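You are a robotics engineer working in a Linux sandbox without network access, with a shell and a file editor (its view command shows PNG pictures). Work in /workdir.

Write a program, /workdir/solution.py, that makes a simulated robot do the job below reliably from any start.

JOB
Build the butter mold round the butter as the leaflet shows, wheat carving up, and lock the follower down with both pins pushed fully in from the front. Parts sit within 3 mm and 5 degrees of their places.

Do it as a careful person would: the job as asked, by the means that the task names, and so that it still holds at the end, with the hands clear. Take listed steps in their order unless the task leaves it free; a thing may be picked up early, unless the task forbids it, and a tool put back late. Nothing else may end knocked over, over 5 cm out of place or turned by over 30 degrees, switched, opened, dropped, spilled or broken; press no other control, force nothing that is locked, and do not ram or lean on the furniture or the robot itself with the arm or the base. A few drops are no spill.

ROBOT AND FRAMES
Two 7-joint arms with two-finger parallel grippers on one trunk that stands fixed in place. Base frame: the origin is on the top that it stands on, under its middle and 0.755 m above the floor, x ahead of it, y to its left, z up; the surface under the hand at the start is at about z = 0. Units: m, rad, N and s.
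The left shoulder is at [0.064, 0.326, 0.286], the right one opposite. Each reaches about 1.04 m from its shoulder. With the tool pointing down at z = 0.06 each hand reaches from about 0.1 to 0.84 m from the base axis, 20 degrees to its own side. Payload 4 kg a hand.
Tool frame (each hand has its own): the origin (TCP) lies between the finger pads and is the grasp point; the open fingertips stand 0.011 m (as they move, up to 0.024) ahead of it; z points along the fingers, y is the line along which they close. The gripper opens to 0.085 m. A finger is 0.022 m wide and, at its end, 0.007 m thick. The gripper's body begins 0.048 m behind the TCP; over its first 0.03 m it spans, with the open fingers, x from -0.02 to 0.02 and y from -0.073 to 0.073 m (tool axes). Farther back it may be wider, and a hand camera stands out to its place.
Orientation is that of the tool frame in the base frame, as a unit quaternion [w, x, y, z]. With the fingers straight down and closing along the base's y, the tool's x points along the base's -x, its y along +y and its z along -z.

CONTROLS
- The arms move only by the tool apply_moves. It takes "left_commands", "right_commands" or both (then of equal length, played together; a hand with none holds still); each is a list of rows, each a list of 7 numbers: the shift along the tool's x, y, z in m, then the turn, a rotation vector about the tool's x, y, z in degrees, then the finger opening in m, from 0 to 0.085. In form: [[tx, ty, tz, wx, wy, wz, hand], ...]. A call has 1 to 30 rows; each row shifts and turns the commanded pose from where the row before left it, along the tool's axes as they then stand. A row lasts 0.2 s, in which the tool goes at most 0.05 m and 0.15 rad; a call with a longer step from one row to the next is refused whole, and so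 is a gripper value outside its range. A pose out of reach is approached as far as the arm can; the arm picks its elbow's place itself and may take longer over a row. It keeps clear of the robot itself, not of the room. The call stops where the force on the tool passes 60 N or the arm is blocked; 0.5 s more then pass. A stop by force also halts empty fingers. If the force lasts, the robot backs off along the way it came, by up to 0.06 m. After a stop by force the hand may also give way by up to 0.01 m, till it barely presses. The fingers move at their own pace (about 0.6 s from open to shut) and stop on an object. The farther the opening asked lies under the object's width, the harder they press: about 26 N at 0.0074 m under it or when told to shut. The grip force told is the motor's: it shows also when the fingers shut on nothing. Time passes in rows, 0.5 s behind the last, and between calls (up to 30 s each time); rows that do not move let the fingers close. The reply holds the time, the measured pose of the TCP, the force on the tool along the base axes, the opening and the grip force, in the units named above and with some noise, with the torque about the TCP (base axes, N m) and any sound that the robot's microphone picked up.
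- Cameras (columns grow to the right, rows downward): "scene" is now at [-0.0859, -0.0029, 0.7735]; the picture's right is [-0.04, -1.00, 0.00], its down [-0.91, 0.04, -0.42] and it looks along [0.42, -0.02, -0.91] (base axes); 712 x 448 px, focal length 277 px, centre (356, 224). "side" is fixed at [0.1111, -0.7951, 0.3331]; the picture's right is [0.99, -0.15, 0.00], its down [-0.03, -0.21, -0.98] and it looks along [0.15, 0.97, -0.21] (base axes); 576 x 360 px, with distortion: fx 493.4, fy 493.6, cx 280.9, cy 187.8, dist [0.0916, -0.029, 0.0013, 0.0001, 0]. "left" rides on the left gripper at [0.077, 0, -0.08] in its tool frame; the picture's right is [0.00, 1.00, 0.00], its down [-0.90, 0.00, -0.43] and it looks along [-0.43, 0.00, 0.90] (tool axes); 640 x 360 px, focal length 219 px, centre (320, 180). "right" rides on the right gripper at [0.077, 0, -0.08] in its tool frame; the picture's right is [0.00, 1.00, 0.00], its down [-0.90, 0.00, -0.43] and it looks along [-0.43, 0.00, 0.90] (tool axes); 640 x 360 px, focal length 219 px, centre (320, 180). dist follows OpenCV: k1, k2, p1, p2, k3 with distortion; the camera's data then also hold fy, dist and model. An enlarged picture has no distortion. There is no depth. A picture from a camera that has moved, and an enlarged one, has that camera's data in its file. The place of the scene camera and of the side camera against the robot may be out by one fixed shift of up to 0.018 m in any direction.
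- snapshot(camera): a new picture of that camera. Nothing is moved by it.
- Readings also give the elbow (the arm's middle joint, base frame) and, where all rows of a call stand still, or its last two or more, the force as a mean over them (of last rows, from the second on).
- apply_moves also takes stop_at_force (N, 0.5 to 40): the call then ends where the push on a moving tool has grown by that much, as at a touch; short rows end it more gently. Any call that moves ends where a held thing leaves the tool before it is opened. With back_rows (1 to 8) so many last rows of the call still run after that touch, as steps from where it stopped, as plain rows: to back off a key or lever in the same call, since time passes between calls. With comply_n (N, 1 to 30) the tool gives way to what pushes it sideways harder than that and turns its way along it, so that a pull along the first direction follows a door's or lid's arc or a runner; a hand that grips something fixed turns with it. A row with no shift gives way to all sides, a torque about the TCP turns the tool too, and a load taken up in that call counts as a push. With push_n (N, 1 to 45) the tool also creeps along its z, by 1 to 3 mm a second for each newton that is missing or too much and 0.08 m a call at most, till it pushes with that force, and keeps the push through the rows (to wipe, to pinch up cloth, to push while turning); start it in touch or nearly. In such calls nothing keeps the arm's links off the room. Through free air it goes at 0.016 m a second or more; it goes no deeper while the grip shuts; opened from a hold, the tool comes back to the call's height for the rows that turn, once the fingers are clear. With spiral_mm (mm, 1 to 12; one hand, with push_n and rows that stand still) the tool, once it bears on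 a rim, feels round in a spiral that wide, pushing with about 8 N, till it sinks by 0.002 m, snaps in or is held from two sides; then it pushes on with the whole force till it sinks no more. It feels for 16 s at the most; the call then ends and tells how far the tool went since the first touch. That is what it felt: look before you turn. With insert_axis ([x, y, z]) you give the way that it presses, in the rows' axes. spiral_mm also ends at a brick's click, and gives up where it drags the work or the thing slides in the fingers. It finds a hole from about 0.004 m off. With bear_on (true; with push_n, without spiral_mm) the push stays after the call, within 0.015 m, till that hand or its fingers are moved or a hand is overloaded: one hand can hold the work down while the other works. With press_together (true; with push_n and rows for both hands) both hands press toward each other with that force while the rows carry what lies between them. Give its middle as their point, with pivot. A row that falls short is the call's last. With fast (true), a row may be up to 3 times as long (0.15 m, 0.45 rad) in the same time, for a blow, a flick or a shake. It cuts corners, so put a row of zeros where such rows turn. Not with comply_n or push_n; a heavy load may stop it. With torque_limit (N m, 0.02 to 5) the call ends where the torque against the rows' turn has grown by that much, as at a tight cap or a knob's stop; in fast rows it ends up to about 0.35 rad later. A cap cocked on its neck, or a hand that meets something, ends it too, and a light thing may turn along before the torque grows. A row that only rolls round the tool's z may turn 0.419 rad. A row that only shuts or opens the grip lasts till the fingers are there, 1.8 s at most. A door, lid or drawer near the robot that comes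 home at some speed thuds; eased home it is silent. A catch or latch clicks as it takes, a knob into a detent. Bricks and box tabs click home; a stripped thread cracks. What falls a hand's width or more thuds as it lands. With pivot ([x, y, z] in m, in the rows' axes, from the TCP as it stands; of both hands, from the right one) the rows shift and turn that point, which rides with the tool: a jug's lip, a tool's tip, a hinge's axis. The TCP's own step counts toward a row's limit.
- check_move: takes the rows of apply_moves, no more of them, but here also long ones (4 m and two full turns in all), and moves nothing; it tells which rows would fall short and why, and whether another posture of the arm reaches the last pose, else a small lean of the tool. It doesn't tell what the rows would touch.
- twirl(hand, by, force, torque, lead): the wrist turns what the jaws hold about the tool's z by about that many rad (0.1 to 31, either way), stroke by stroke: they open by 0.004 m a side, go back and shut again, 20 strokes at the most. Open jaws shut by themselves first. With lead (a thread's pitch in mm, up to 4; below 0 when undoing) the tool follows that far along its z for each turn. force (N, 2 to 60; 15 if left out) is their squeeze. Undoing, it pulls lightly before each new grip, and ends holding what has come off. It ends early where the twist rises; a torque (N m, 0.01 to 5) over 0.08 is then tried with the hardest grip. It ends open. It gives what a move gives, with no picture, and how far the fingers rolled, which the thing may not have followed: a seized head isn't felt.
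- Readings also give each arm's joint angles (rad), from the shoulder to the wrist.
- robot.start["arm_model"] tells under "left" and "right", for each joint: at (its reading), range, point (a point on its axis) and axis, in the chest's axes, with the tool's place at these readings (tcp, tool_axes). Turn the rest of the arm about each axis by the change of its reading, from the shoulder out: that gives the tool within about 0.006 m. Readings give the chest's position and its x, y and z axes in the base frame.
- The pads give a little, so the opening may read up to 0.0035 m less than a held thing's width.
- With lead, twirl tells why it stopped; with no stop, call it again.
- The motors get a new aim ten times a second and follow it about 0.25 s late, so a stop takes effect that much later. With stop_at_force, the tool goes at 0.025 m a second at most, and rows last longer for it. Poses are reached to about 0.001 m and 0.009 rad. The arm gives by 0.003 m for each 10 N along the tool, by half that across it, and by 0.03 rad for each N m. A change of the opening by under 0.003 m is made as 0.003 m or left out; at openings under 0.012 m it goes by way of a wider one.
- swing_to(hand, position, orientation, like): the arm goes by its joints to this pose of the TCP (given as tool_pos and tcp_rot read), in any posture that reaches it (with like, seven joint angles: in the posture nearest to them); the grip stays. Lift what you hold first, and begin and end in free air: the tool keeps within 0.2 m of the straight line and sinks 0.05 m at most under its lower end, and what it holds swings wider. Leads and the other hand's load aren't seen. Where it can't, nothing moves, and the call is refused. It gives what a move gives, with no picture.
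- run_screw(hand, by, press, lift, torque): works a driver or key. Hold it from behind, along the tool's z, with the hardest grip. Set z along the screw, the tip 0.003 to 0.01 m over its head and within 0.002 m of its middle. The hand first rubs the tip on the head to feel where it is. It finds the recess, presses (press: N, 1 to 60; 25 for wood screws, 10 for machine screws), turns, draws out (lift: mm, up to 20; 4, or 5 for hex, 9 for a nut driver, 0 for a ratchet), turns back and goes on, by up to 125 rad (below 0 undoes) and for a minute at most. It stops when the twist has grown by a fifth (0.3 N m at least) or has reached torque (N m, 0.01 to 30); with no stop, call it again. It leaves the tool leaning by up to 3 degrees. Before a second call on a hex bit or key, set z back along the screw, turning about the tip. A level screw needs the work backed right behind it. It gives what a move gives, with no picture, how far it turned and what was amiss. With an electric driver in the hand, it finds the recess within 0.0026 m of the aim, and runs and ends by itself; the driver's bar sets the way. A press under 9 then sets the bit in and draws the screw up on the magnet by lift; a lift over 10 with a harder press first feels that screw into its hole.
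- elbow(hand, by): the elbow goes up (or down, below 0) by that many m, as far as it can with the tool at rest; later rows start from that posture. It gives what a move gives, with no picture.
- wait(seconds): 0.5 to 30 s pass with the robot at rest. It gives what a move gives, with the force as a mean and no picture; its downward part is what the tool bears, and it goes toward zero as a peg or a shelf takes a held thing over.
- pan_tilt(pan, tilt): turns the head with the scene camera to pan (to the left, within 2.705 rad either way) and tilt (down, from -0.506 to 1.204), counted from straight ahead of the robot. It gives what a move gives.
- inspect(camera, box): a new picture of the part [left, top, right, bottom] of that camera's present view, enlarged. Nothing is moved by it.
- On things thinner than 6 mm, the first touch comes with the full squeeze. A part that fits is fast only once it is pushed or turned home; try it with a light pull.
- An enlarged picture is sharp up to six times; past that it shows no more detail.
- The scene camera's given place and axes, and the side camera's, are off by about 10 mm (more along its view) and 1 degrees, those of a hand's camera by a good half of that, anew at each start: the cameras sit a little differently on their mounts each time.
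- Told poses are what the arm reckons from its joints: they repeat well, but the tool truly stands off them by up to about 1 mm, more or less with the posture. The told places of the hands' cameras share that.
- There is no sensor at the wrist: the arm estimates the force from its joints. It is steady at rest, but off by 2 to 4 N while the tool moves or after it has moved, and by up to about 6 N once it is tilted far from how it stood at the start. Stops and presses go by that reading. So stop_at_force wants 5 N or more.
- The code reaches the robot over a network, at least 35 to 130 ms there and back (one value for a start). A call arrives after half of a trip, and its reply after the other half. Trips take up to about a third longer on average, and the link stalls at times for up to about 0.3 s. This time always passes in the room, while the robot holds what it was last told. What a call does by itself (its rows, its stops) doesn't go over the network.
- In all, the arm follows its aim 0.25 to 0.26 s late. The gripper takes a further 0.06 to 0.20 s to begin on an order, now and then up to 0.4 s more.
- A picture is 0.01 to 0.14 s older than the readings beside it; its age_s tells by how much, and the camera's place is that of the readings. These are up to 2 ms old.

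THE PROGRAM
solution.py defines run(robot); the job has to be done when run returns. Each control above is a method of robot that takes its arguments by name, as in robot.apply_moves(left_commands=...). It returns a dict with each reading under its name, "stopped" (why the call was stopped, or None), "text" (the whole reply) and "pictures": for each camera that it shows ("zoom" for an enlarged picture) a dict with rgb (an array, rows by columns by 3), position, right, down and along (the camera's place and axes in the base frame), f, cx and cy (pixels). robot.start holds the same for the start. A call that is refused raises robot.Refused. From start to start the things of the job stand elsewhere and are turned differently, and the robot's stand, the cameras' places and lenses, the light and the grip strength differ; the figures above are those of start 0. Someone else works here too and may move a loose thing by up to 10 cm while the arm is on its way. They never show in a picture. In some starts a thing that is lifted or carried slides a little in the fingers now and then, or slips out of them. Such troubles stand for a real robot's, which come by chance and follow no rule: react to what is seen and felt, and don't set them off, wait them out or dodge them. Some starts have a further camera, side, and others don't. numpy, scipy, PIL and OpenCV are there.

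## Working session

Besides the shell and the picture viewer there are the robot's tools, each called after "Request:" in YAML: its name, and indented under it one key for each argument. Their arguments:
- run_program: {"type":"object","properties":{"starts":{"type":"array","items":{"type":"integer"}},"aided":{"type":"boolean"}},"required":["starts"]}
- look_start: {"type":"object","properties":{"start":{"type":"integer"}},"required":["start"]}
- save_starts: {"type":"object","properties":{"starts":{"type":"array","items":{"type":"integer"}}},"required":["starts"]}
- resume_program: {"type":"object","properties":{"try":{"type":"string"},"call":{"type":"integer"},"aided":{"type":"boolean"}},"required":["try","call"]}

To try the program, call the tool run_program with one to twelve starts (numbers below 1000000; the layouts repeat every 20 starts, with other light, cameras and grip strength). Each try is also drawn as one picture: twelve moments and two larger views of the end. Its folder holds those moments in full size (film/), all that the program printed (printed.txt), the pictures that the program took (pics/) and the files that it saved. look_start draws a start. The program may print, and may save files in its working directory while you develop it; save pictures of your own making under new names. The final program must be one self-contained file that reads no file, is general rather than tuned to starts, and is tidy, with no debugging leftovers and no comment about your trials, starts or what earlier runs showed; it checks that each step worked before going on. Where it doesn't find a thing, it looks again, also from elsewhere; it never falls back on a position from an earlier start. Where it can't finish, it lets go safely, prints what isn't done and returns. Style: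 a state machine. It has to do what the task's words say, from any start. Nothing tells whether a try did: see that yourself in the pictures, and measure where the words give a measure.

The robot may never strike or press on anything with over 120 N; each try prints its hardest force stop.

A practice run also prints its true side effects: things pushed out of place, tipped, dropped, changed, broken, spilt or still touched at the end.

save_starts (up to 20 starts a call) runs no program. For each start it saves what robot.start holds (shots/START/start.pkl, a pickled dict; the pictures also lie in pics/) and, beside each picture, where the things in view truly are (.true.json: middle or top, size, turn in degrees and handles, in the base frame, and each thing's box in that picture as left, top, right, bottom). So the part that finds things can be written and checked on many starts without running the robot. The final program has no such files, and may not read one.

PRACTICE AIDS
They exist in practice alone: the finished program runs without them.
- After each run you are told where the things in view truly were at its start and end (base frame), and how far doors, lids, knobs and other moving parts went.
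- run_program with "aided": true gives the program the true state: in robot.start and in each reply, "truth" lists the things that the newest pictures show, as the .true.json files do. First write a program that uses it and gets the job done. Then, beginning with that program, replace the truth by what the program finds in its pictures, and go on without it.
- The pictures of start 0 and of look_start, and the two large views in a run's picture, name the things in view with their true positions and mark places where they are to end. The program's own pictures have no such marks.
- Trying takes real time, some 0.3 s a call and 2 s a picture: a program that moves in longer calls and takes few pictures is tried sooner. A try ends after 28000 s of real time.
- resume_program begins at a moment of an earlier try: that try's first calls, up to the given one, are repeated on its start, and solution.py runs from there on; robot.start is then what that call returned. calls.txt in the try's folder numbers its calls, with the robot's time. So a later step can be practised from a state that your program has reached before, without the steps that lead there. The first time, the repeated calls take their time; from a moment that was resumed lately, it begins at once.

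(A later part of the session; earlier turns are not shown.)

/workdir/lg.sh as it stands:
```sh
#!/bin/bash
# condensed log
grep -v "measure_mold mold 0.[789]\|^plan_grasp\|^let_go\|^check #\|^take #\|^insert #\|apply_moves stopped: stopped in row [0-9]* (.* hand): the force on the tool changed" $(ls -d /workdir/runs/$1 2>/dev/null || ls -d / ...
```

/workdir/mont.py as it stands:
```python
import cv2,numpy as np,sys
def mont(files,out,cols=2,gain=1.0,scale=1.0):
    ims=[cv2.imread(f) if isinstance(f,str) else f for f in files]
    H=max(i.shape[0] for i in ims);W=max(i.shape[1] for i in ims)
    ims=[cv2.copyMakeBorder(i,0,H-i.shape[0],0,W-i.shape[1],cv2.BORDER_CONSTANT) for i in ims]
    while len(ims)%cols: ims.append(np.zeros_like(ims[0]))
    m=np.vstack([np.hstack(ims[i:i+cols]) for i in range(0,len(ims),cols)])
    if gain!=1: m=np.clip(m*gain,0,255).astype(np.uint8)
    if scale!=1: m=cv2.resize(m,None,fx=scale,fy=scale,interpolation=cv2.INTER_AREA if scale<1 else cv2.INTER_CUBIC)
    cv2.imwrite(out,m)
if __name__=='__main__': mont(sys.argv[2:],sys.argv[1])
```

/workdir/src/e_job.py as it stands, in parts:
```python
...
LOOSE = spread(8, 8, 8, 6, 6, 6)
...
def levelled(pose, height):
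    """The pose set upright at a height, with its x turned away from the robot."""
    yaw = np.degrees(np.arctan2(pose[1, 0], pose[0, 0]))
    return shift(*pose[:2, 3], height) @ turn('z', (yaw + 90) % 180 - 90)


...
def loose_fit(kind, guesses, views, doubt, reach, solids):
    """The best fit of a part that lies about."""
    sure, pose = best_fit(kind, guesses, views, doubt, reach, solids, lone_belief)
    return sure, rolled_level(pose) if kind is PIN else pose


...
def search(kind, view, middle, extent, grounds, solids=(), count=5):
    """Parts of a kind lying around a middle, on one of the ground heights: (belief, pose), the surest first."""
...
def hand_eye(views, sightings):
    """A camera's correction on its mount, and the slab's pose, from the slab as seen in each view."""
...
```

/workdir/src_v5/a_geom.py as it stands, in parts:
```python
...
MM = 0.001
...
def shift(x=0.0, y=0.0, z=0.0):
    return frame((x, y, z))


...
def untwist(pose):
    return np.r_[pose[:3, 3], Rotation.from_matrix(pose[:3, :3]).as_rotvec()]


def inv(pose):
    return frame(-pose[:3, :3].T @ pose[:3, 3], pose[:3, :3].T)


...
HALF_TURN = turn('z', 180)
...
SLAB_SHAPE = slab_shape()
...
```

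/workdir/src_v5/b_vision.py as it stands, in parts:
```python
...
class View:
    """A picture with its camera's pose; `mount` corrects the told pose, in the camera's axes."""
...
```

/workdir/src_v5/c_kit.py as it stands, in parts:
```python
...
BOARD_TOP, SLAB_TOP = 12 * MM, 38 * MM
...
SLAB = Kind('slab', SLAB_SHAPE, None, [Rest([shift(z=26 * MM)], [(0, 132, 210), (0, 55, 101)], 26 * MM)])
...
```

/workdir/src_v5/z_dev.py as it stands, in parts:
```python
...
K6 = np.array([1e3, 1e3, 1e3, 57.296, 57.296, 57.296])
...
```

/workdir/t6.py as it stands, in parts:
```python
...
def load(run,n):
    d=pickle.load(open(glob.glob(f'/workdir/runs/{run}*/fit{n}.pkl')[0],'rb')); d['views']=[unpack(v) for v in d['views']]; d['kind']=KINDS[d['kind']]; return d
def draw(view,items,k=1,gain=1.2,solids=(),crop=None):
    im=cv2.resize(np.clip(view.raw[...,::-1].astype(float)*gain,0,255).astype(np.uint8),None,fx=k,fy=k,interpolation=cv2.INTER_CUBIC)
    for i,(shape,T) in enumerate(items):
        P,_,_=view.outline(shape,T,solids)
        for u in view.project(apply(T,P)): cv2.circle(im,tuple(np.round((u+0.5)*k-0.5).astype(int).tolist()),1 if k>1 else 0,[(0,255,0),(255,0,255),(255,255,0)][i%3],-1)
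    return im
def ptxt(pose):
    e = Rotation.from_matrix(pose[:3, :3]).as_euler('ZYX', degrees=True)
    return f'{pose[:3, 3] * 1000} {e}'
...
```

View /workdir/v/a.png

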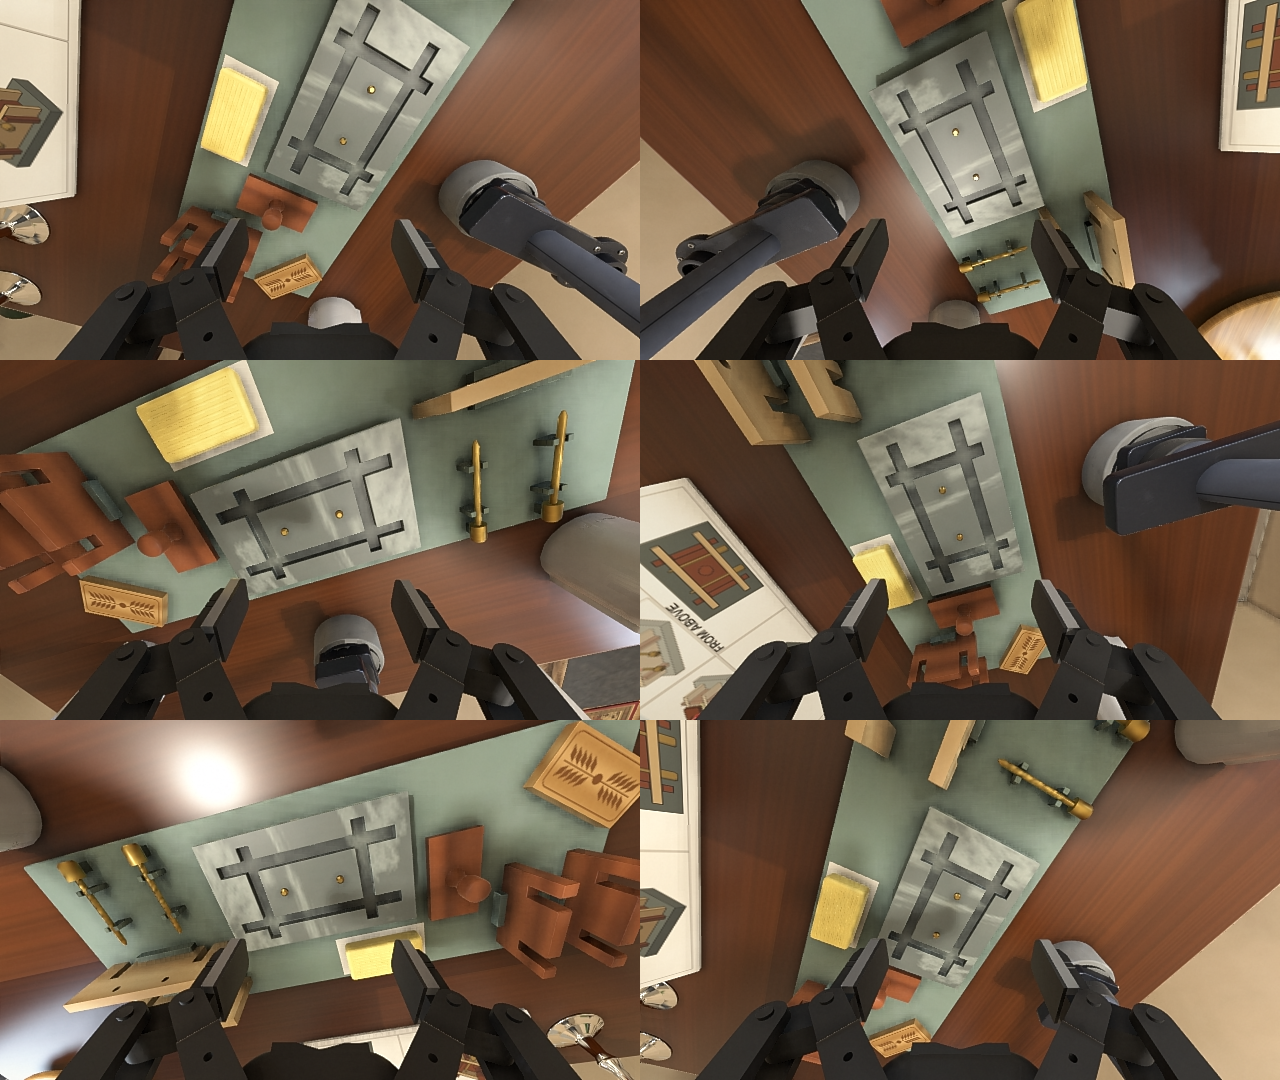

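```bash
cd /workdir; cat runs/049_start505/pics/012_left.json; echo; cat runs/049_start504/pics/012_left.json 2>/dev/null || ls runs/049_start504/pics | head -20; echo; for d in runs/049* runs/046* shots/*; do for c in left right scene; do f=$(ls $d/pics/000_$c.json 2>/dev/null); [ -n "$f" ] && python3 -c "
import json;d=json.load(open('$f'));print('$d $c',{k:v for k,v in d.items() if k in('f','fy','dist','model','cx','cy')})" ; done; done | awk '{print}' | grep -c dist
```

```text
{"position": [0.2614, -0.0303, 0.2647], "right": [-0.9021, -0.4315, -0.002], "down": [-0.39, 0.8131, 0.4321], "along": [-0.1848, 0.3906, -0.9018], "f": 219.1, "cx": 320.0, "cy": 180.0, "age_s": 0.022}
000_left.json
000_left.png
000_right.json
000_right.png
000_scene.json
000_scene.png
000_side.json
000_side.png
002_scene.json
002_scene.png
012_zoom.json
012_zoom.png
015_left.json
015_left.png
018_left.json
018_left.png
020_left.json
020_left.png
023_left.json
023_left.png

0
```

```bash
cd /workdir; cat > t41.py <<'EOF'
from t6 import *
def pic(run,n,c):
    d=json.load(open(f'runs/{run}/pics/{n:03d}_{c}.json')); d['rgb']=cv2.imread(f'runs/{run}/pics/{n:03d}_{c}.png')[...,::-1].copy(); v=View(d); v.raw=d['rgb']; return v
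if __name__=='__main__':
  T=shift(.215,-.02,.038); ims=[]
  for n in (12,15,18,21,23,27):
    v=pic('049_start505',n,'left')
    f=search(SLAB,v,T[:3,3],(.06,.06),[BOARD_TOP],count=3)
    s,p=loose_fit(SLAB,[T],[v],LOOSE,6*MM,())
    print(n,[(round(a,2),ptxt(b)) for a,b in f],'from truth',round(s,2),ptxt(p))
    ims.append(draw(v,[(SLAB_SHAPE,T),(SLAB_SHAPE,p)],2,1.0))
  mont([i[:,250:1000] for i in ims[:4]],'v/a.png')
EOF
python3 t41.py
```

```text
12 [(np.float64(0.54), '[209.22 -17.79  36.87] [ 0.24  2.5  -0.92]'), (np.float64(0.53), '[209.37  -7.67  36.69] [-1.24  2.93  2.24]')] from truth 0.58 [211.88 -18.77  32.07] [-0.63 -4.57  0.6 ]
15 [(np.float64(0.54), '[209.68 -29.83  38.48] [-0.55 10.9  -0.5 ]'), (np.float64(0.52), '[209.79 -17.02  38.34] [-0.54 10.9  -0.49]')] from truth 0.65 [211.31 -23.24  27.5 ] [-0.19 -2.71 -1.09]
18 [(np.float64(0.67), '[205.44 -16.3   28.34] [-0.71 -0.16  4.54]')] from truth 0.35 [215.46 -19.23  42.78] [ 0.44  2.13 -1.13]
21 [(np.float64(0.54), '[215.83 -11.05  39.29] [ -0.98 -12.18   2.07]'), (np.float64(0.52), '[239.76   3.69  35.71] [89.54 -0.82 -1.2 ]')] from truth 0.57 [216.66 -20.01  24.34] [-0.69 -0.65  6.06]
23 [(np.float64(0.52), '[220.38 -23.24  34.74] [-1.24 -3.   -5.08]'), (np.float64(0.51), '[221.85 -10.85  34.72] [-0.53 -0.47 -1.68]')] from truth 0.48 [216.1  -20.46  35.79] [0.42 4.46 1.51]
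27 [(np.float64(0.63), '[210.11 -12.44  32.48] [-0.33  9.79  0.49]')] from truth 0.65 [211.13 -14.8   29.46] [-0.12 -4.62 -0.12]
```

View /workdir/v/a.png

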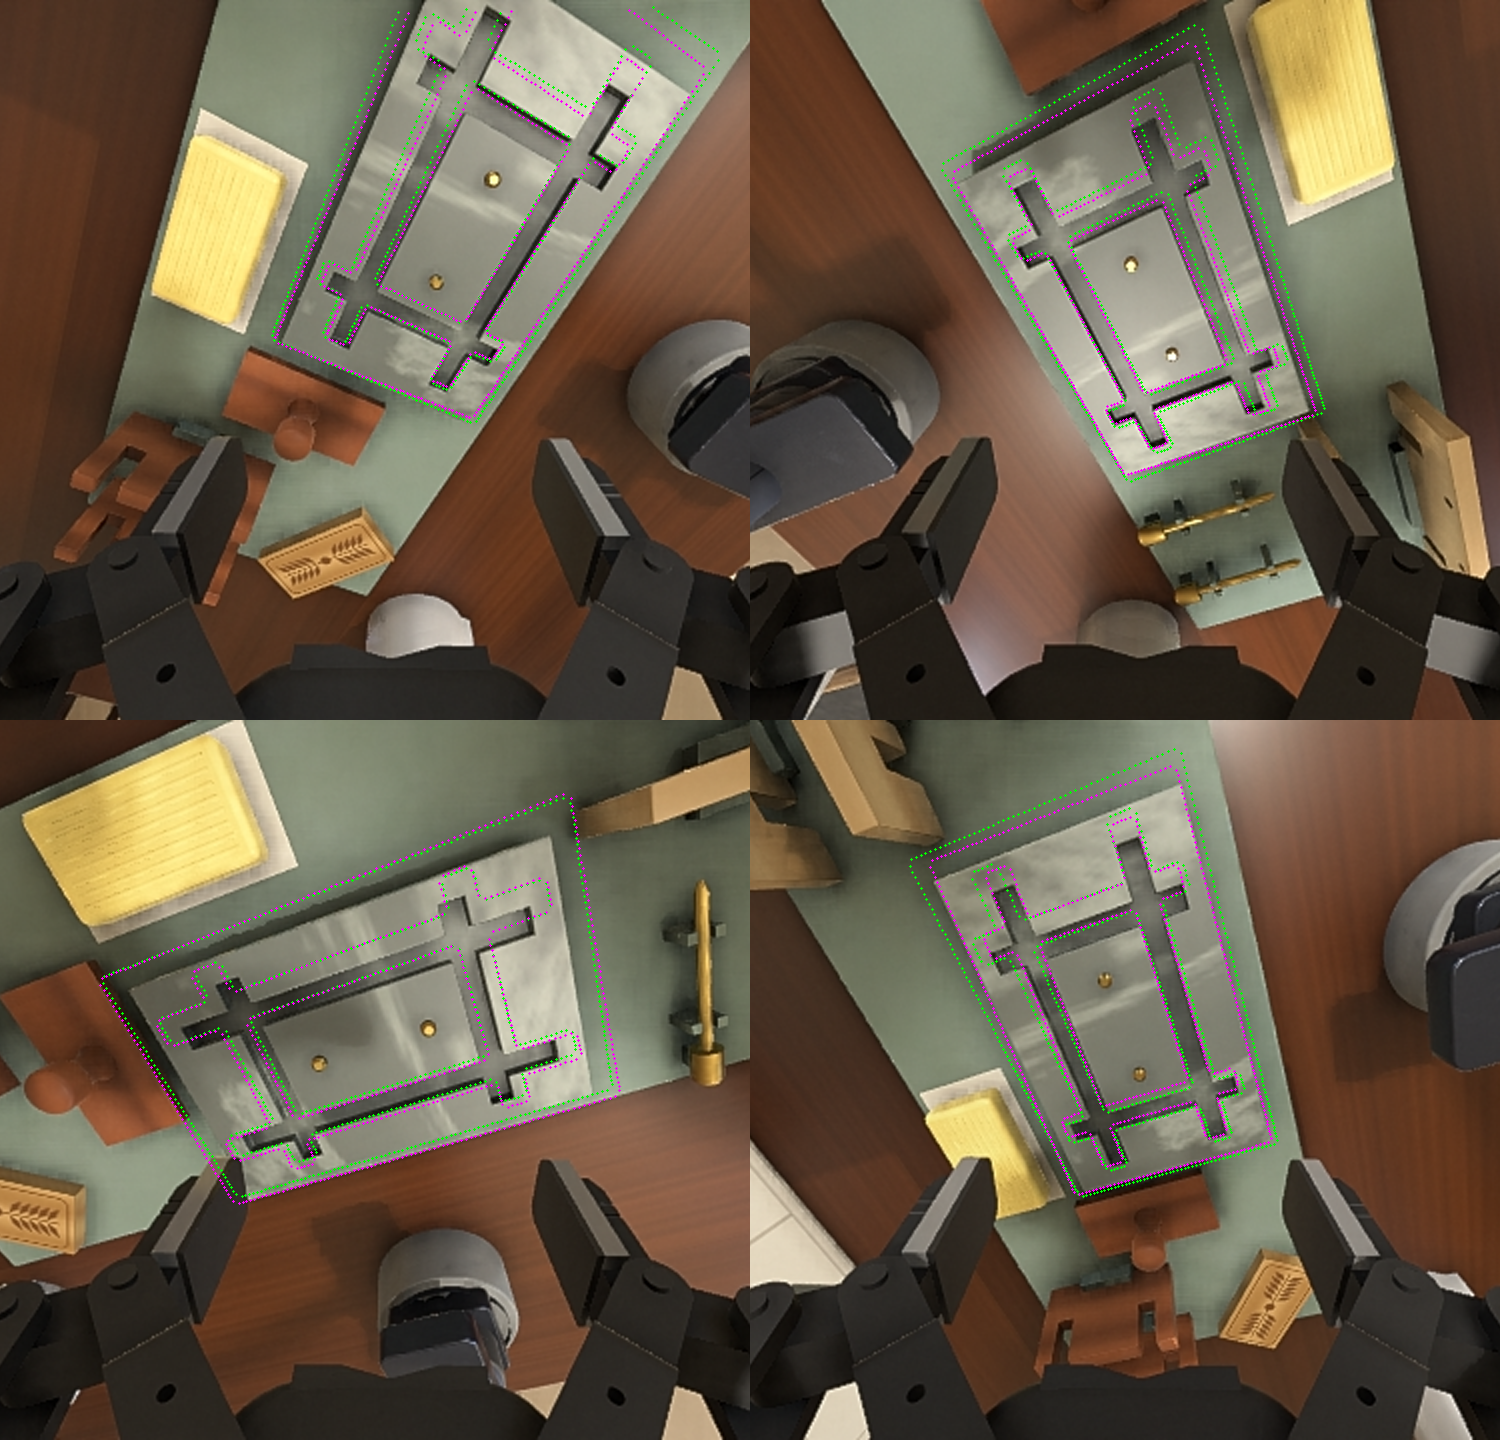

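```bash
cd /workdir; grep -h "^left \[\|^right \[\|^scene \[" runs/04[3469]*/log.txt | sed 's/[][]/ /g' | awk '{printf "%s(%s,%s,%s) ",substr($1,1,1),$2,$3,$4} NR%9==0{print ""}'; echo; cat > t42.py <<'EOF'
from t41 import *
T=shift(.215,-.02,.038); views=[];S=[]
for n in (12,15,18,21,23,27):
    v=pic('049_start505',n,'left'); t=time.time()
    f=search(SLAB,v,T[:3,3],(.06,.06),BOARD_TOP+np.array([0,-12,12,-24,24])*MM,count=3)
    print(n,[(round(float(a),2),ptxt(b)) for a,b in f[:3]],round(time.time()-t))
    views.append(v); p=f[0][1]; S.append(p if (inv(levelled(p,0))@p)[0,0]>0 else p@HALF_TURN)
m,s=hand_eye(views,S); print(untwist(m)*K6,ptxt(s))
EOF
python3 t42.py
```

```text
s(2.1,4.9,4.2) l(3.6,-4.6,-2.7) r(-1.3,-2.8,-11.5) s(-15.9,6.,-15.5) l(-4.8,2.8,-5.2) r(-7.5,-1.9,0.1) s(10.2,8.9,-3.5) l(-3.7,5.5,-2.4) r(0.2,4.7,-0.1) 
s(-13.,18.3,13.6) l(2.3,8.6,1.5) r(1.7,3.9,-6.9) s(-17.1,-4.9,18.4) l(9.9,-1.8,-7.8) r(-0.2,0.4,3.7) s(4.,3.2,-8.6) l(5.3,2.9,2.2) r(3.5,1.9,3.) 
s(-20.8,9.8,-14.4) l(-1.1,-1.1,10.3) r(-5.7,-0.7,-8.6) s(13.8,14.6,-23.9) l(-4.9,9.6,18.8) r(-1.7,-2.9,6.4) s(-10.6,16.5,6.8) l(-1.9,-3.4,4.9) r(-4.3,0.1,-4.6) 
s(8.2,4.4,10.1) l(2.3,1.,8.6) r(-8.2,-0.8,8.1) s(13.2,-15.4,-13.4) l(2.3,7.4,6.7) r(4.1,-3.7,-12.8) s(-9.2,-10.8,3.8) l(2.3,1.3,-12.6) r(-0.5,-0.3,-17.) 
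s(8.1,-2.7,-17.2) l(-0.8,0.6,-1.) r(7.2,-2.,8.8) s(13.8,-1.1,5.2) l(-3.,1.9,6.) r(-4.3,5.9,-12.9) s(-27.5,-10.,-4.4) l(-3.9,6.2,-2.9) r(1.4,9.9,3.9) 
s(-19.7,5.,7.2) l(-3.2,-0.5,6.8) r(-1.,-2.4,1.1) s(6.1,4.6,-7.1) l(-5.7,1.,-7.1) r(1.2,2.6,-12.7) s(6.5,7.6,-17.5) l(-1.3,3.9,1.8) r(-1.5,-1.6,-5.7) 
s(-18.8,0.2,-0.5) l(3.2,-0.2,-3.8) r(-2.5,2.4,1.5) s(-0.2,16.1,8.3) l(-4.6,3.,4.9) r(-0.3,-4.1,4.7) s(-5.4,10.2,-7.9) l(2.8,-3.7,-13.6) r(-4.2,-8.,13.4) 
s(18.3,-3.9,-1.4) l(-0.2,-6.5,-5.6) r(-5.4,-0.9,7.4) s(11.2,-10.6,9.4) l(-5.2,1.,-1.5) r(-6.,0.2,0.2) s(-15.4,18.,-9.6) l(1.8,-3.7,-2.2) r(0.6,0.1,-2.6) 
s(8.5,-13.3,17.4) l(2.2,-2.2,7.) r(3.1,-0.5,-10.6) s(0.,0.,0.) l(0.4,-1.5,-2.8) r(0.,0.,0.) s(-3.5,-11.2,2.7) l(1.5,1.7,-1.2) r(-3.9,-2.7,2.6) 
s(15.5,9.,0.3) l(1.6,7.,7.1) r(2.3,0.4,3.6) s(-6.5,6.7,-12.5) l(-5.4,-5.2,-2.2) r(-6.9,-6.3,-0.9) s(1.6,3.8,-8.6) l(1.7,-1.9,-10.7) r(3.,3.,1.3) 

12 [(0.98, '[208.46 -10.42  19.01] [-0.64  0.2   0.72]'), (0.98, '[208.46 -10.42  18.99] [-0.64  0.21  0.72]'), (0.68, '[208.62   3.01  19.27] [-0.66  0.19  0.91]')] 9
15 [(0.99, '[209.48 -28.56  19.37] [-0.47 -0.01 -0.52]'), (0.99, '[209.48 -28.56  19.35] [-0.47 -0.   -0.52]'), (0.69, '[209.54 -15.07  19.44] [-0.48 -0.29 -0.32]')] 9
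18 [(0.96, '[204.53 -16.55  19.69] [-0.54  0.42  0.29]'), (0.96, '[204.52 -16.55  19.67] [-0.53  0.42  0.29]'), (0.67, '[205.44 -16.3   28.34] [-0.71 -0.16  4.54]')] 9
21 [(0.98, '[216.69 -10.25  19.81] [-0.5  -0.14  0.88]'), (0.98, '[216.69 -10.25  19.79] [-0.5  -0.15  0.89]'), (0.67, '[216.83   3.12  19.68] [-0.53 -0.21  0.8 ]')] 10
23 [(0.97, '[222.9  -21.77  19.8 ] [179.5    0.61  -0.08]'), (0.97, '[222.91 -21.77  19.79] [-0.5  -0.62  0.08]'), (0.64, '[222.96  -8.5   19.94] [-0.35 -0.58  0.56]')] 9
27 [(0.96, '[209.4  -10.79  20.3 ] [-0.56  0.14  0.82]'), (0.96, '[209.4  -10.78  20.26] [-0.56  0.17  0.83]'), (0.64, '[209.51   2.68  20.18] [-0.53  0.32  0.64]')] 9
[ -0.65   1.57 -20.5    0.59   0.15  -0.3 ] [213.49 -19.56  38.  ] [-0.2  0.   0. ]
```

```bash
cd /workdir; for r in runs/04[3469]_*; do awk -v r=${r#runs/} '/^find_part/{p=($0~/butter/)} p&&/^approach/{g=$5$6$7$8$9} p&&/^carry/{f=$5$6; n=0} p&&/measure_hold/&&n==0{n=1; print r,g,f,$4,$5,$6,$(NF-1),$NF}' $r/log.txt; done; grep -h pinch runs/049_start504/log.txt
```

```text
043_start17 ('left',0,0,0,0) (0.0493,1.9) 0.83 [0.82, 0.85] tilt 0)
043_start19 ('left',20,0,0,0) (0.0491,1.8) 0.94 [0.94, 0.94] tilt 6)
043_start7 ('right',0,0,0,0) (0.0493,1.5) 0.94 [0.91, 0.97] tilt 0)
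044_start102 ('left',0,0,0,0) (0.0492,1.5) 0.95 [0.94, 0.96] tilt 0)
044_start125 ('left',10,0,0,0) (0.0492,1.5) 0.91 [0.97, 0.83] tilt 0)
044_start143 ('left',0,0,0,0) (0.0492,1.8) 0.87 [0.82, 0.95] tilt 0)
044_start164 ('left',10,0,0,0) (0.0493,1.4) 0.90 [0.89, 0.91] tilt 1)
044_start186 ('left',10,0,0,0) (0.0481,3.8) 0.95 [0.94, 0.96] tilt 1)
044_start213 ('left',0,0,0,0) (0.0493,1.8) 0.89 [0.86, 0.93] tilt 0)
046_start301 ('left',10,0,0,0) (0.0491,1.5) 0.93 [0.92, 0.95] tilt 0)
046_start327 ('left',10,0,0,0) (0.0491,1.3) 0.92 [0.87, 0.98] tilt 1)
046_start348 ('left',20,0,0,0) (0.0493,1.8) 0.41 [0.45, 0.37] tilt 29)
046_start348 ('left',0,0,0,0) (0.0493,1.4) 0.96 [0.95, 0.96] tilt 0)
046_start370 ('left',20,0,0,0) (0.0491,1.4) 0.53 [0.58, 0.47] tilt 12)
046_start392 ('left',10,0,0,0) (0.0492,1.3) 0.88 [0.89, 0.87] tilt 5)
046_start415 ('right',-10,0,0,1) (0.0491,1.6) 0.92 [0.88, 0.98] tilt 0)
046_start437 ('left',0,0,0,0) (0.0492,1.6) 0.94 [0.94, 0.94] tilt 0)
046_start459 ('left',10,0,0,0) (0.0493,1.5) 0.91 [0.91, 0.9] tilt 0)
049_start500 ('left',20,0,0,0) (0.0493,1.6) 0.89 [0.89, 0.89] tilt 3)
049_start501 ('left',10,0,0,0) (0.0492,1.5) 0.94 [0.94, 0.93] tilt 0)
049_start502 ('left',0,0,0,0) (0.0491,1.4) 0.89 [0.86, 0.91] tilt 0)
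049_start503 ('left',10,0,0,0) (0.0487,1.7) 0.97 [0.95, 0.98] tilt 3)
049_start504 ('left',20,0,0,0) (0.0497,1.4) 0.41 [0.45, 0.37] tilt 72)
049_start504 ('right',0,0,0,0) (0.0492,2.2) 0.94 [0.94, 0.94] tilt 0)
049_start506 ('left',10,0,0,0) (0.0483,2.6) 0.95 [0.95, 0.97] tilt 0)
049_start509 ('right',-20,0,0,1) (0.0492,1.4) 0.96 [0.97, 0.95] tilt 3)
049_start511 ('right',-10,0,0,1) (0.0487,1.8) 0.95 [0.95, 0.95] tilt 0)
049_start513 ('left',0,0,0,0) (0.049,1.7) 0.96 [0.96, 0.96] tilt 0)
    pinch 54.1>54.0:0.1 50.7>51.1:1.4 50.7>51.1:0.7 53.3>54.0:0.2 49.9>50.4:0.4 52.8>53.3:0.1 49.4>49.7:1.3 49.4>49.7:1.2 49.4>49.7:1.3 52.5>52.3:0.0 49.1>49.9:0.5 52.4>52.8:0.1 49.0>49.7:1.8 49.0>49.7:1.6 49.0>49.7:1.4
    pinch 54.1>54.0:0.0 50.7>51.1:0.0 53.3>54.0:0.1 49.9>50.4:0.4 52.8>53.3:0.0 49.4>49.7:0.7 52.5>52.3:0.0 49.1>49.7:0.8 52.4>52.8:0.0 49.0>49.2:1.1 49.0>49.2:0.9 52.4>53.3:0.1 49.0>49.7:1.3 49.0>49.7:1.1 49.0>49.7:0.6 52.4>52.3:0.1 49.0>49.7:0.5 52.4>52.3:0.1 49.0>49.9:0.3 52.4>52.8:0.1 49.0>49.2:1.5 49.0>49.2:1.0 49.0>49.2:1.3 52.3>52.1:0.0 48.9>49.7:0.6 52.3>52.3:0.1 48.9>49.7:0.7 52.3>52.3:0.1 48.9>49.2:1.3 48.9>49.2:1.7 48.9>49.2:1.1 52.3>52.1:0.0 48.9>49.2:1.2 48.9>49.2:1.0 48.9>49.2:0.8 52.3>52.3:0.0 48.9>49.7:0.7 52.3>52.3:0.2 48.9>49.7:0.9 52.2>52.8:0.0 48.8>49.2:1.0 48.8>49.2:1.7 48.8>49.2:1.3 52.2>52.1:0.0 48.8>49.2:1.2 48.8>49.7:0.9 52.2>52.3:0.1 48.8>49.7:1.1 48.8>49.7:1.0 48.8>49.7:0.6 52.2>52.8:0.0 48.8>49.2:1.5 48.8>49.2:1.3 48.8>49.2:2.2
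```

```bash
cd /workdir; ./lg.sh 049_start511 135 | grep -v "still_there\|check: \|search\|measure_mold" | grep -B22 -A30 "^survey"
```

```text
 [68] take pin 0.83 [186.3 -238.3 30.] [0.1 -1.4 -0.] err [0.3 1.7 -0.] ( -90.0 tilt 90)
carry #303 t=534.5 real=735 (0.016, 44.4)
 [70] measure_hold pin 0.77 [0.7, 0.86] [116.2 -37. 132.3] [-0.9 1.9 -0.2] err [0.2 2. -0.7] ( -91.0 tilt 92)
 [72] measure_hold pin 0.78 [0.71, 0.89] [117.3 -36.6 86.5] [0. 0.2 -0.1] err [1.3 2.4 -0.5] ( -90.0 tilt 90)
 move left True off [0. -0.8 0.7] 0.1 [-2.4, 0.8, -0.6] 
 [74] measure_hold pin 0.73 [0.7, 0.75] [133.7 -37.7 87.5] [0.1 0.5 -0.1] err [0.7 1.3 -0.5] ( -90.0 tilt 90)
 move left True off [-0.5 0.4 -0.5] 0.2 [-1.9, -0.1, -0.6] 
 [76] check pin 0.67 [0.64, 0.71] [197.1 -37.2 86.5] [0.5 -0.7 -0.1] err [0.1 1.8 0.5] ( -90.0 tilt 89)
push_pin #323 t=564.6 real=781 
 move left False off [-2.1 0.3 -0.1] 0.2 [-5.6, 0.4, 0.3] 
 [78] check pin 0.72 [0.72, 0.71] [210.1 -37.5 86.3] [-0.2 0.2 -0.1] err [1.1 1.5 0.3] ( -90.0 tilt 90)
find_part #333 t=581.9 real=798 the right pin 
approach #338 t=593.0 real=806 ('left', -50, 0, 180, 2) 
 [79] approach pin 0.77 [186. -315.6 26.5] [-3.5 4.1 0.] err [0. -0.6 -3.5] ( -90.0 tilt 90)
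 [80] approach pin 0.83 [0.84, 0.83] [186. -313.3 29.7] [0.4 -1.4 -0.] err [0. 1.7 -0.3] ( -90.0 tilt 90)
 move left False off [-165.2 -757.6 -180.3] 87.0 [0.8, 0.6, -1.1] [1.351, 0.641, -0.096, 1.581, -0.035, 0.492, -1.381]
 move left False off [0.1 -0.1 -106.5] 0.1 [0.9, 0.6, -1.2] [1.349, 0.642, -0.098, 1.581, -0.035, 0.494, -1.379]
 swing left [1.349, 0.642, -0.098, 1.581, -0.035, 0.494, -1.379] -> [-0.564, 0.222, 0.38, 1.686, -0.365, 1.738, -0.51]
approach #350 t=613.5 real=827 ('left', -50, 20, 180, 0) 
 move left False off [2.6 -0.7 0.6] 0.2 [-1.9, 1.7, 1.8] [1.089, 0.942, -0.428, 1.047, 0.024, 1.264, -1.379]
 [81] approach pin 0.81 [184.9 -314. 28.5] [1. -3.2 -0.] err [-1.1 1. -1.5] ( -90.0 tilt 90)
 move left False off [0.9 -1.1 41.5] 0.2 [-0.6, 1.4, 1.6] [1.185, 1.084, -0.38, 0.796, 0.045, 1.347, -1.408]
survey #354 t=625.0 real=836 
 move left False off [-160.5 -778.1 -185.8] 86.1 [-0.6, 1.1, -1.6] [1.192, 1.047, -0.38, 0.745, 0.037, 1.429, -1.422]
 move left False off [0. -0.4 -112.5] 0.0 [-0.7, 1.1, -1.9] [1.192, 1.049, -0.38, 0.744, 0.037, 1.429, -1.422]
 swing left [1.192, 1.049, -0.38, 0.744, 0.037, 1.429, -1.422] -> [-0.623, 0.222, 0.312, 1.684, -0.36, 1.735, -0.522]
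 move left False off [2.4 -0.2 -1.5] 0.3 [0.5, 0.9, -1.1] [1.281, 1.171, -0.414, 0.246, 0.387, 1.745, -0.792]
 free_fit took 11
 [82] survey pin 0.62 [0.6, 0.64] [185.8 -313.3 30.3] [0.3 -2.8 0.] err [-0.2 1.7 0.3] ( -90.0 tilt 90)
find_part #367 t=644.7 real=861 the right pin 
 [83] back_to_displaced end wall 0.85 [215.3 -125.5 30.3] [180. -0.4 0.1] err [-0.4 1.6 0.3] ( 0.0 tilt 0)
 [84] back_to_displaced end wall 0.86 [215.5 -10.9 30.] [0.1 0.6 0.6] err [-0.2 1.7 0.] ( 0.0 tilt 0)
 [85] back_to_displaced side wall 0.97 [249.3 -67.6 30.6] [90.2 -0.5 0.2] err [0.4 2.1 0.6] ( -90.0 tilt 0)
 [86] back_to_displaced side wall 0.97 [181.6 -68. 29.9] [-89.8 0.6 -0.1] err [0.7 1.7 -0.1] ( -90.0 tilt 0)
 [87] back_to_displaced follower 0.80 [216. -68.8 72.] [89.6 0.6 -0.4] err [-0.2 0.5 0.] ( 90.0 tilt 0)
 [88] back_to_displaced pin 0.60 [209.9 -37.7 86.3] [0.2 0.4 -0.1] err [0.9 1.3 0.3] ( -90.0 tilt 90)
approach #388 t=660.0 real=901 ('left', 10, 0) 
 [89] approach pin 0.81 [187.3 -316.1 26.3] [1.1 -2. -0.] err [1.3 -1.1 -3.7] ( -90.0 tilt 90)
 [90] approach pin 0.79 [0.76, 0.82] [185.6 -312.9 30.4] [-0.2 -0.2 -0.] err [-0.4 2.1 0.4] ( -90.0 tilt 90)
 move left True off [-0. 0.6 -1.] 0.5 [0.3, 1.1, 2.0] 
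 [91] take pin 0.77 [185.5 -313.1 30.2] [0. -0.3 -0.] err [-0.5 1.9 0.2] ( -90.0 tilt 90)
carry #396 t=681.0 real=916 (0.0061, 42.2)
hand_over #398 t=685.4 real=920 (0.0061, 42.0)
 [92] close_in pin 0.76 [0.65, 0.83] [390.1 -178.4 234.4] [24.7 -0.5 38.9] err [0.1 1.6 -0.6] ( -65.0 tilt 90)
 [93] close_in pin 0.78 [0.66, 0.82, 0.82] [390.1 -178.5 234.3] [24.7 -0.5 39.] err [0.1 1.5 -0.7] ( -65.0 tilt 90)
 move right True off [0.4 0.1 -0.2] 0.2 [-0.2, -3.1, -1.4] 
carry #410 t=708.2 real=951 (0.0155, 43.5)
 [95] measure_hold pin 0.75 [0.75, 0.74] [114.4 -98.1 134.7] [-0.1 1.4 -0.] err [-0.6 0.9 0.7] ( -89.0 tilt 91)
 [97] measure_hold pin 0.77 [0.75, 0.79] [115.5 -98.4 88.4] [-0.1 0.8 -0.] err [-0.5 1.6 1.4] ( -90.0 tilt 90)
 move right True off [0.8 0. 0.2] 0.3 [-1.1, 0.4, -1.7] 
 [99] measure_hold pin 0.74 [0.73, 0.73] [133.8 -98.6 87.4] [-0.1 0.4 -0.] err [-0.2 1.4 0.4] ( -91.0 tilt 90)
 move right True off [0.5 -0.1 -0.3] 0.3 [-1.3, 0.1, -0.6] 
 [101] check pin 0.77 [0.79, 0.71] [198.3 -98.9 87.7] [-0.3 -0.9 -0.1] err [0.3 2.1 1.7] ( -91.0 tilt 89)
```

```bash
cd /workdir; sed -n '/^find_part #333/,/^approach #388/p' runs/049_start511/log.txt | cut -c1-230 | grep -v "back_to_disp\|search"; sed -n 340,356p runs/049_start511/calls.txt | cut -c1-250
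```

```text
find_part #333 t=581.9 real=798 the right pin   
plan_grasp #337 t=593.0 real=805    
approach #338 t=593.0 real=806  ('left', -50, 0, 180, 2)  
    [79] approach pin 0.77  [ 186.  -315.6   26.5] [-3.5  4.1  0. ] err [ 0.  -0.6 -3.5] (true yaw -90.0 tilt 90)
    [80] approach pin 0.83 [0.84, 0.83] [ 186.  -313.3   29.7] [ 0.4 -1.4 -0. ] err [ 0.   1.7 -0.3] (true yaw -90.0 tilt 90)
take #342 t=604.1 real=817   ('[ 186.  -313.3   29.7] [ 0.4 -1.4 -0. ]', 'err [ 0.   1.7 -0.3] (true yaw -90.0 tilt 90)') 
plan_grasp #342 t=604.1 real=817    
    move left False off [-165.2 -757.6 -180.3] 87.0 [0.8, 0.6, -1.1] [1.351, 0.641, -0.096, 1.581, -0.035, 0.492, -1.381]
    move left False off [   0.1   -0.1 -106.5] 0.1 [0.9, 0.6, -1.2] [1.349, 0.642, -0.098, 1.581, -0.035, 0.494, -1.379]
    swing left [1.349, 0.642, -0.098, 1.581, -0.035, 0.494, -1.379] -> [-0.564, 0.222, 0.38, 1.686, -0.365, 1.738, -0.51]
    check: left: row 4, 5, 6, 7, 8, 9 (row 4: the arm would meet the other arm; short by 0.025 m and 0.0 rad; another pos
    check: left: row 8, 9, 10, 11, 12, 13 (row 8: the arm would meet the other arm; short by 0.064 m and 0.0 rad; another
    check: left: row 5, 6, 7, 8, 9, 10, 12, 14 (row 5: the arm would meet the other arm; short by 0.068 m and 0.0 rad; an
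approach #350 t=613.5 real=827  ('left', -50, 20, 180, 0)  
    move left False off [ 2.6 -0.7  0.6] 0.2 [-1.9, 1.7, 1.8] [1.089, 0.942, -0.428, 1.047, 0.024, 1.264, -1.379]
    [81] approach pin 0.81  [ 184.9 -314.    28.5] [ 1.  -3.2 -0. ] err [-1.1  1.  -1.5] (true yaw -90.0 tilt 90)
    move left False off [ 0.9 -1.1 41.5] 0.2 [-0.6, 1.4, 1.6] [1.185, 1.084, -0.38, 0.796, 0.045, 1.347, -1.408]
survey #354 t=625.0 real=836    
    move left False off [-160.5 -778.1 -185.8] 86.1 [-0.6, 1.1, -1.6] [1.192, 1.047, -0.38, 0.745, 0.037, 1.429, -1.422]
    move left False off [   0.    -0.4 -112.5] 0.0 [-0.7, 1.1, -1.9] [1.192, 1.049, -0.38, 0.744, 0.037, 1.429, -1.422]
    swing left [1.192, 1.049, -0.38, 0.744, 0.037, 1.429, -1.422] -> [-0.623, 0.222, 0.312, 1.684, -0.36, 1.735, -0.522]
    check: left: row 9, 10 (row 9: the arm would meet the other arm; short by 0.025 m and 0.0 rad; no clear posture reach
    check: left: row 6, 7, 8 (row 6: the arm would meet the other arm; short by 0.077 m and 0.332 rad; no clear posture r
    move left False off [ 2.4 -0.2 -1.5] 0.3 [0.5, 0.9, -1.1] [1.281, 1.171, -0.414, 0.246, 0.387, 1.745, -0.792]
    free_fit took 11
    [82] survey pin 0.62 [0.6, 0.64] [ 185.8 -313.3   30.3] [ 0.3 -2.8  0. ] err [-0.2  1.7  0.3] (true yaw -90.0 tilt 90)
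find_part #367 t=644.7 real=861 the right pin   
plan_grasp #370 t=660.0 real=874    
    check: left: row 4, 5, 6, 7, 8, 9 (row 4: the arm would meet the other arm; short by 0.033 m and 0.0 rad; another pos
    check: left: row 8, 9, 10, 11, 12, 13, 14 (row 8: the arm would meet the other arm; short by 0.07 m and 0.0 rad; anot
    check: left: row 4, 5, 6, 7, 8, 9, 10, 11 (row 4: the arm would meet the other arm; short by 0.012 m and 0.035 rad; a
    check: left: row 7, 8, 9, 10, 11, 12, 13, 14 (row 7: the arm would meet the other arm; short by 0.067 m and 0.419 rad
    check: left: row 4, 5, 6, 7, 8, 9 (row 4: the arm would meet the other arm; short by 0.033 m and 0.0 rad; another pos
    check: left: row 8, 9, 10, 11, 12, 13 (row 8: the arm would meet the other arm; short by 0.022 m and 0.0 rad; another
    check: left: row 4, 5, 6, 7, 8, 9 (row 4: the arm would meet the other arm; short by 0.035 m and 0.0 rad; another pos
    check: left: row 7, 8 (row 7: the arm would meet the robot's body; short by 0.11 m and 0.0 rad; another posture of th
    check: left: row 7, 8 (row 7: the arm would meet the robot's body; short by 0.066 m and 0.0 rad; another posture of t
    check: left: row 8, 9, 10, 11, 12, 13, 14 (row 8: the arm would meet the other arm; short by 0.07 m and 0.0 rad; anot
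    check: left: row 8, 9, 10, 11, 12, 13 (row 8: the arm would meet the other arm; short by 0.01 m and 0.0 rad; another 
    check: left: row 8, 9, 10, 11, 12, 13 (row 8: the arm would meet the other arm; short by 0.01 m and 0.0 rad; another 
    check: left: row 8, 9, 10, 11, 12, 13, 14 (row 8: the arm would meet the other arm; short by 0.01 m and 0.0 rad; anot
    check: left: row 8, 9, 10, 11, 12, 13 (row 8: the arm would meet the other arm; short by 0.01 m and 0.0 rad; another 
    check: left: row 8, 9, 10, 11, 12, 13 (row 8: the arm would meet the other arm; short by 0.01 m and 0.0 rad; another 
    check: left: row 8, 9, 10, 11, 12, 13, 14 (row 8: the arm would meet the other arm; short by 0.01 m and 0.0 rad; anot
    check: left: row 9, 10, 11 (row 9: the arm would meet the other arm; short by 0.04 m and 0.0 rad; another posture of 
approach #388 t=660.0 real=901  ('left', 10, 0)  
340 599.4 s inspect
341 604.1 s apply_moves
342 604.3 s inspect
343 605.7 s apply_moves
344 606.5 s apply_moves
345 612.2 s swing_to
346 613.5 s apply_moves
347 613.9 s check_move
348 614.0 s check_move
349 614.2 s check_move
350 614.3 s check_move
351 620.3 s apply_moves
352 621.4 s apply_moves
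353 621.5 s inspect
354 625.0 s apply_moves
355 626.0 s apply_moves
356 626.9 s apply_moves
```

```bash
cd /workdir; for r in runs/04[3469]_* runs/03[01]_*; do [ -f $r/log.txt ] && awk -v r=${r#runs/} '/^find_part/{p=($0~/pin/); if(!s)s=1} p&&/^approach/{g=g" "$5$6$7$8$9} s&&/swing/{w++} s&&/move .* False.*\] \[/{f++} /would meet the other/{o++} END{if(g)print r,g,"swings",w+0,"fail",f+0,"other",o+0}' $r/log.txt; done; grep -h "elbow" runs/049_start511/printed.txt | head -2
```

```text
043_start7  ('left',-50,0,180,0) ('left',-50,20,180,0) ('left',-50,20,180,0) swings 2 fail 6 other 2
044_start102  ('left',-50,0,180,0) ('left',-50,20,180,0) swings 0 fail 0 other 2
044_start125  ('left',-50,0,180,0) ('left',-50,20,180,0) swings 6 fail 6 other 2
044_start143  ('left',-50,0,180,0) ('left',-50,0,180,0) swings 0 fail 2 other 0
044_start164  ('left',-50,0,180,0) ('left',-50,0,180,0) swings 0 fail 0 other 1
044_start186  ('left',-50,0,180,0) ('left',-50,0,180,0) swings 0 fail 0 other 0
044_start213  ('left',-50,0,180,0) ('left',-50,0,180,2) ('left',-50,20,180,2) ('left',-50,20,180,2) swings 0 fail 1 other 7
046_start301  ('left',-50,0,180,0) ('left',-50,20,180,0) swings 1 fail 7 other 3
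046_start348  ('left',-50,0,180,0) ('left',-50,20,180,0) swings 1 fail 0 other 1
046_start370  ('left',-50,0,180,0) ('left',-50,20,180,2) swings 1 fail 1 other 9
046_start392  ('left',-50,0,180,0) ('left',-50,0,180,2) ('left',-50,0,180,0) ('left',-50,0,180,0) swings 0 fail 0 other 0
046_start415  ('left',-50,0,180,0) ('left',-50,0,180,0) ('left',-50,0,180,0) swings 0 fail 0 other 0
046_start437  ('left',-50,0,180,0) ('left',-50,20,180,2) ('left',-50,0,180,0) swings 0 fail 3 other 1
046_start459  ('left',-50,0,180,0) ('left',-50,0,180,2) ('left',-50,20,180,0) swings 0 fail 1 other 2
049_start500  ('left',-50,0,180,0) ('left',-50,0,180,0) ('left',-50,0,180,0) swings 0 fail 1 other 1
049_start501  ('left',-50,0,180,0) ('left',-50,20,180,0) swings 0 fail 0 other 2
049_start502  ('left',-50,0,180,0) ('left',-50,20,180,0) swings 0 fail 1 other 0
049_start503  ('left',-50,20,180,0) ('left',-50,0,180,0) swings 0 fail 0 other 0
049_start504  ('left',-50,0,180,0) ('left',-50,0,180,0) swings 0 fail 4 other 1
049_start506  ('left',-50,0,180,0) ('left',-50,0,180,0) swings 0 fail 0 other 0
049_start509  ('left',-50,0,180,0) ('left',-50,0,180,0) swings 0 fail 0 other 0
049_start511  ('left',-50,0,180,0) ('left',-50,0,180,2) ('left',-50,20,180,0) ('left',10,0) swings 2 fail 10 other 20
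049_start513  ('left',-50,0,180,0) ('left',-50,0,180,0) swings 0 fail 1 other 0
031_start5  ('left',-50,0,180,0) ('left',-50,20,180,0) ('left',-50,0,180,0) swings 2 fail 15 other 2
031_start6  ('left',-50,0,180,0) ('left',-50,0,180,0) ('left',-50,0,180,0) ('left',-50,0,180,0) ('left',-50,0,180,2) ('left',-50,0,180,0) ('left',-50,0,180,0) ('left',-50,0,180,0) ('left',-50,0,180,0) ('left',-50,0,180,0) ('left',-50,0,180,0) ('left',-50,0,180,0) ('left',-50,0,180,0) ('left',-50,0,180,0) ('left',-50,0,180,0) ('left',-50,0,180,0) swings 0 fail 11 other 0
031_start9  ('left',-50,0,180,0) ('left',-50,0,180,0) ('left',-50,-20,180,0) ('left',-50,-20,0,0) ('left',-50,-20,180,0) ('left',-50,0,180,0) ('left',-50,0,0,0) ('left',-50,0,180,0) ('left',-50,0,180,0) ('left',-50,-20,180,0) ('right',-50,0,180,0) swings 0 fail 14 other 1
```

```bash
cd /workdir; ls runs/049_start511/film runs/049_start511/state*; ls runs/049_start511/pics | tail -60 | grep png | tr '\n' ' '; python3 - <<'EOF'
import pickle,numpy as np
st=pickle.load(open('runs/049_start511/state333.pkl','rb'))
for k,v in st['readings'].items():
    if k!='text' and k!='truth': print(k,v)
print(st['start']['arm_model']['right'])
EOF
```

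```text
runs/049_start511/state117.pkl
runs/049_start511/state201.pkl
runs/049_start511/state230.pkl
runs/049_start511/state259.pkl
runs/049_start511/state290.pkl
runs/049_start511/state333.pkl
runs/049_start511/state34.pkl
runs/049_start511/state440.pkl
runs/049_start511/state60.pkl
runs/049_start511/state88.pkl

runs/049_start511/film:
00_0s.png
01_32s.png
02_72s.png
03_94s.png
04_135s.png
05_169s.png
06_235s.png
07_296s.png
08_371s.png
09_470s.png
10_660s.png
11_770s.png
356_zoom.png 364_left.png 365_zoom.png 374_left.png 375_zoom.png 380_zoom.png 383_zoom.png 385_zoom.png 397_zoom.png 408_left.png 411_left.png 414_zoom.png 415_zoom.png 436_zoom.png 438_zoom.png 440_left.png 445_left.png 447_zoom.png 449_right.png 461_right.png 462_zoom.png 464_right.png 465_zoom.png 467_right.png 468_zoom.png 476_right.png 477_zoom.png 486_right.png 487_zoom.png 492_zoom.png stopped None
clock 581.9
left_tool_pos [0.1901, -0.0685, 0.1752]
left_tcp_rot [0.0, 0.707, -0.707, 0.0]
left_force [-1.3, 0.8, 0.2]
left_ft_torque [-0.24, -0.23, -0.05]
left_width 0.03
left_gripper_force 0.0
left_joint angles [0.908, 0.457, -0.485, 1.789, 0.257, 0.956, 0.072]
left_elbow [0.1779, 0.189, 0.665]
right_tool_pos [0.2695, -0.2971, 0.2894]
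right_tcp_rot [-0.153, 0.789, -0.552, -0.222]
right_force [-0.3, -1.3, -2.1]
right_ft_torque [0.22, 0.04, -0.12]
right_width 0.0853
right_gripper_force 0.2
right_joint angles [0.213, 0.026, 0.658, 2.056, -0.386, 1.487, -0.658]
right_elbow [0.076, -0.3331, 0.7061]
left joints allow a turn about the tool's z of [3.84, -4.014]
chest position [0.0001, -0.0001, 0.2857]
chest axes [[1.0, 0.0, 0.0], [0.0, 1.0, 0.0], [0.0, 0.0, 1.0]]
head pan, tilt [0.0, 1.127]
{'at': [1.98008, -0.55501, 1.18124, 1.76872, 0.50929, 1.59767, 2.29965], 'range': [[-3.05433, 3.05433], [-2.19911, 2.19911], [-3.05433, 3.05433], [0.03491, 2.53073], [-3.05433, 3.05433], [-2.04204, 2.04204], [-3.05433, 3.05433]], 'point': [[0.06, -0.33, -0.1283], [0.0649, -0.3279, 0.0], [0.1149, -0.427, 0.1788], [0.1548, -0.5251, 0.3608], [0.2892, -0.3659, 0.3699], [0.3595, -0.2867, 0.373], [0.3596, -0.2863, 0.2056]], 'axis': [[0.0, 0.0, 1.0], [-0.9174, -0.398, 0.0], [-0.2097, 0.4834, -0.8499], [-0.6614, 0.5701, 0.4874], [-0.6649, -0.7464, -0.0291], [-0.7467, 0.6652, 0.0001], [-0.0015, -0.0017, 1.0]], 'slides': [False, False, False, False, False, False, False], 'tcp': [0.3598, -0.286, 0.0635], 'tool_axes': [[-1.0, -0.0012, -0.0015], [-0.0012, 1.0, 0.0017], [0.0015, 0.0017, -1.0]]}
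```

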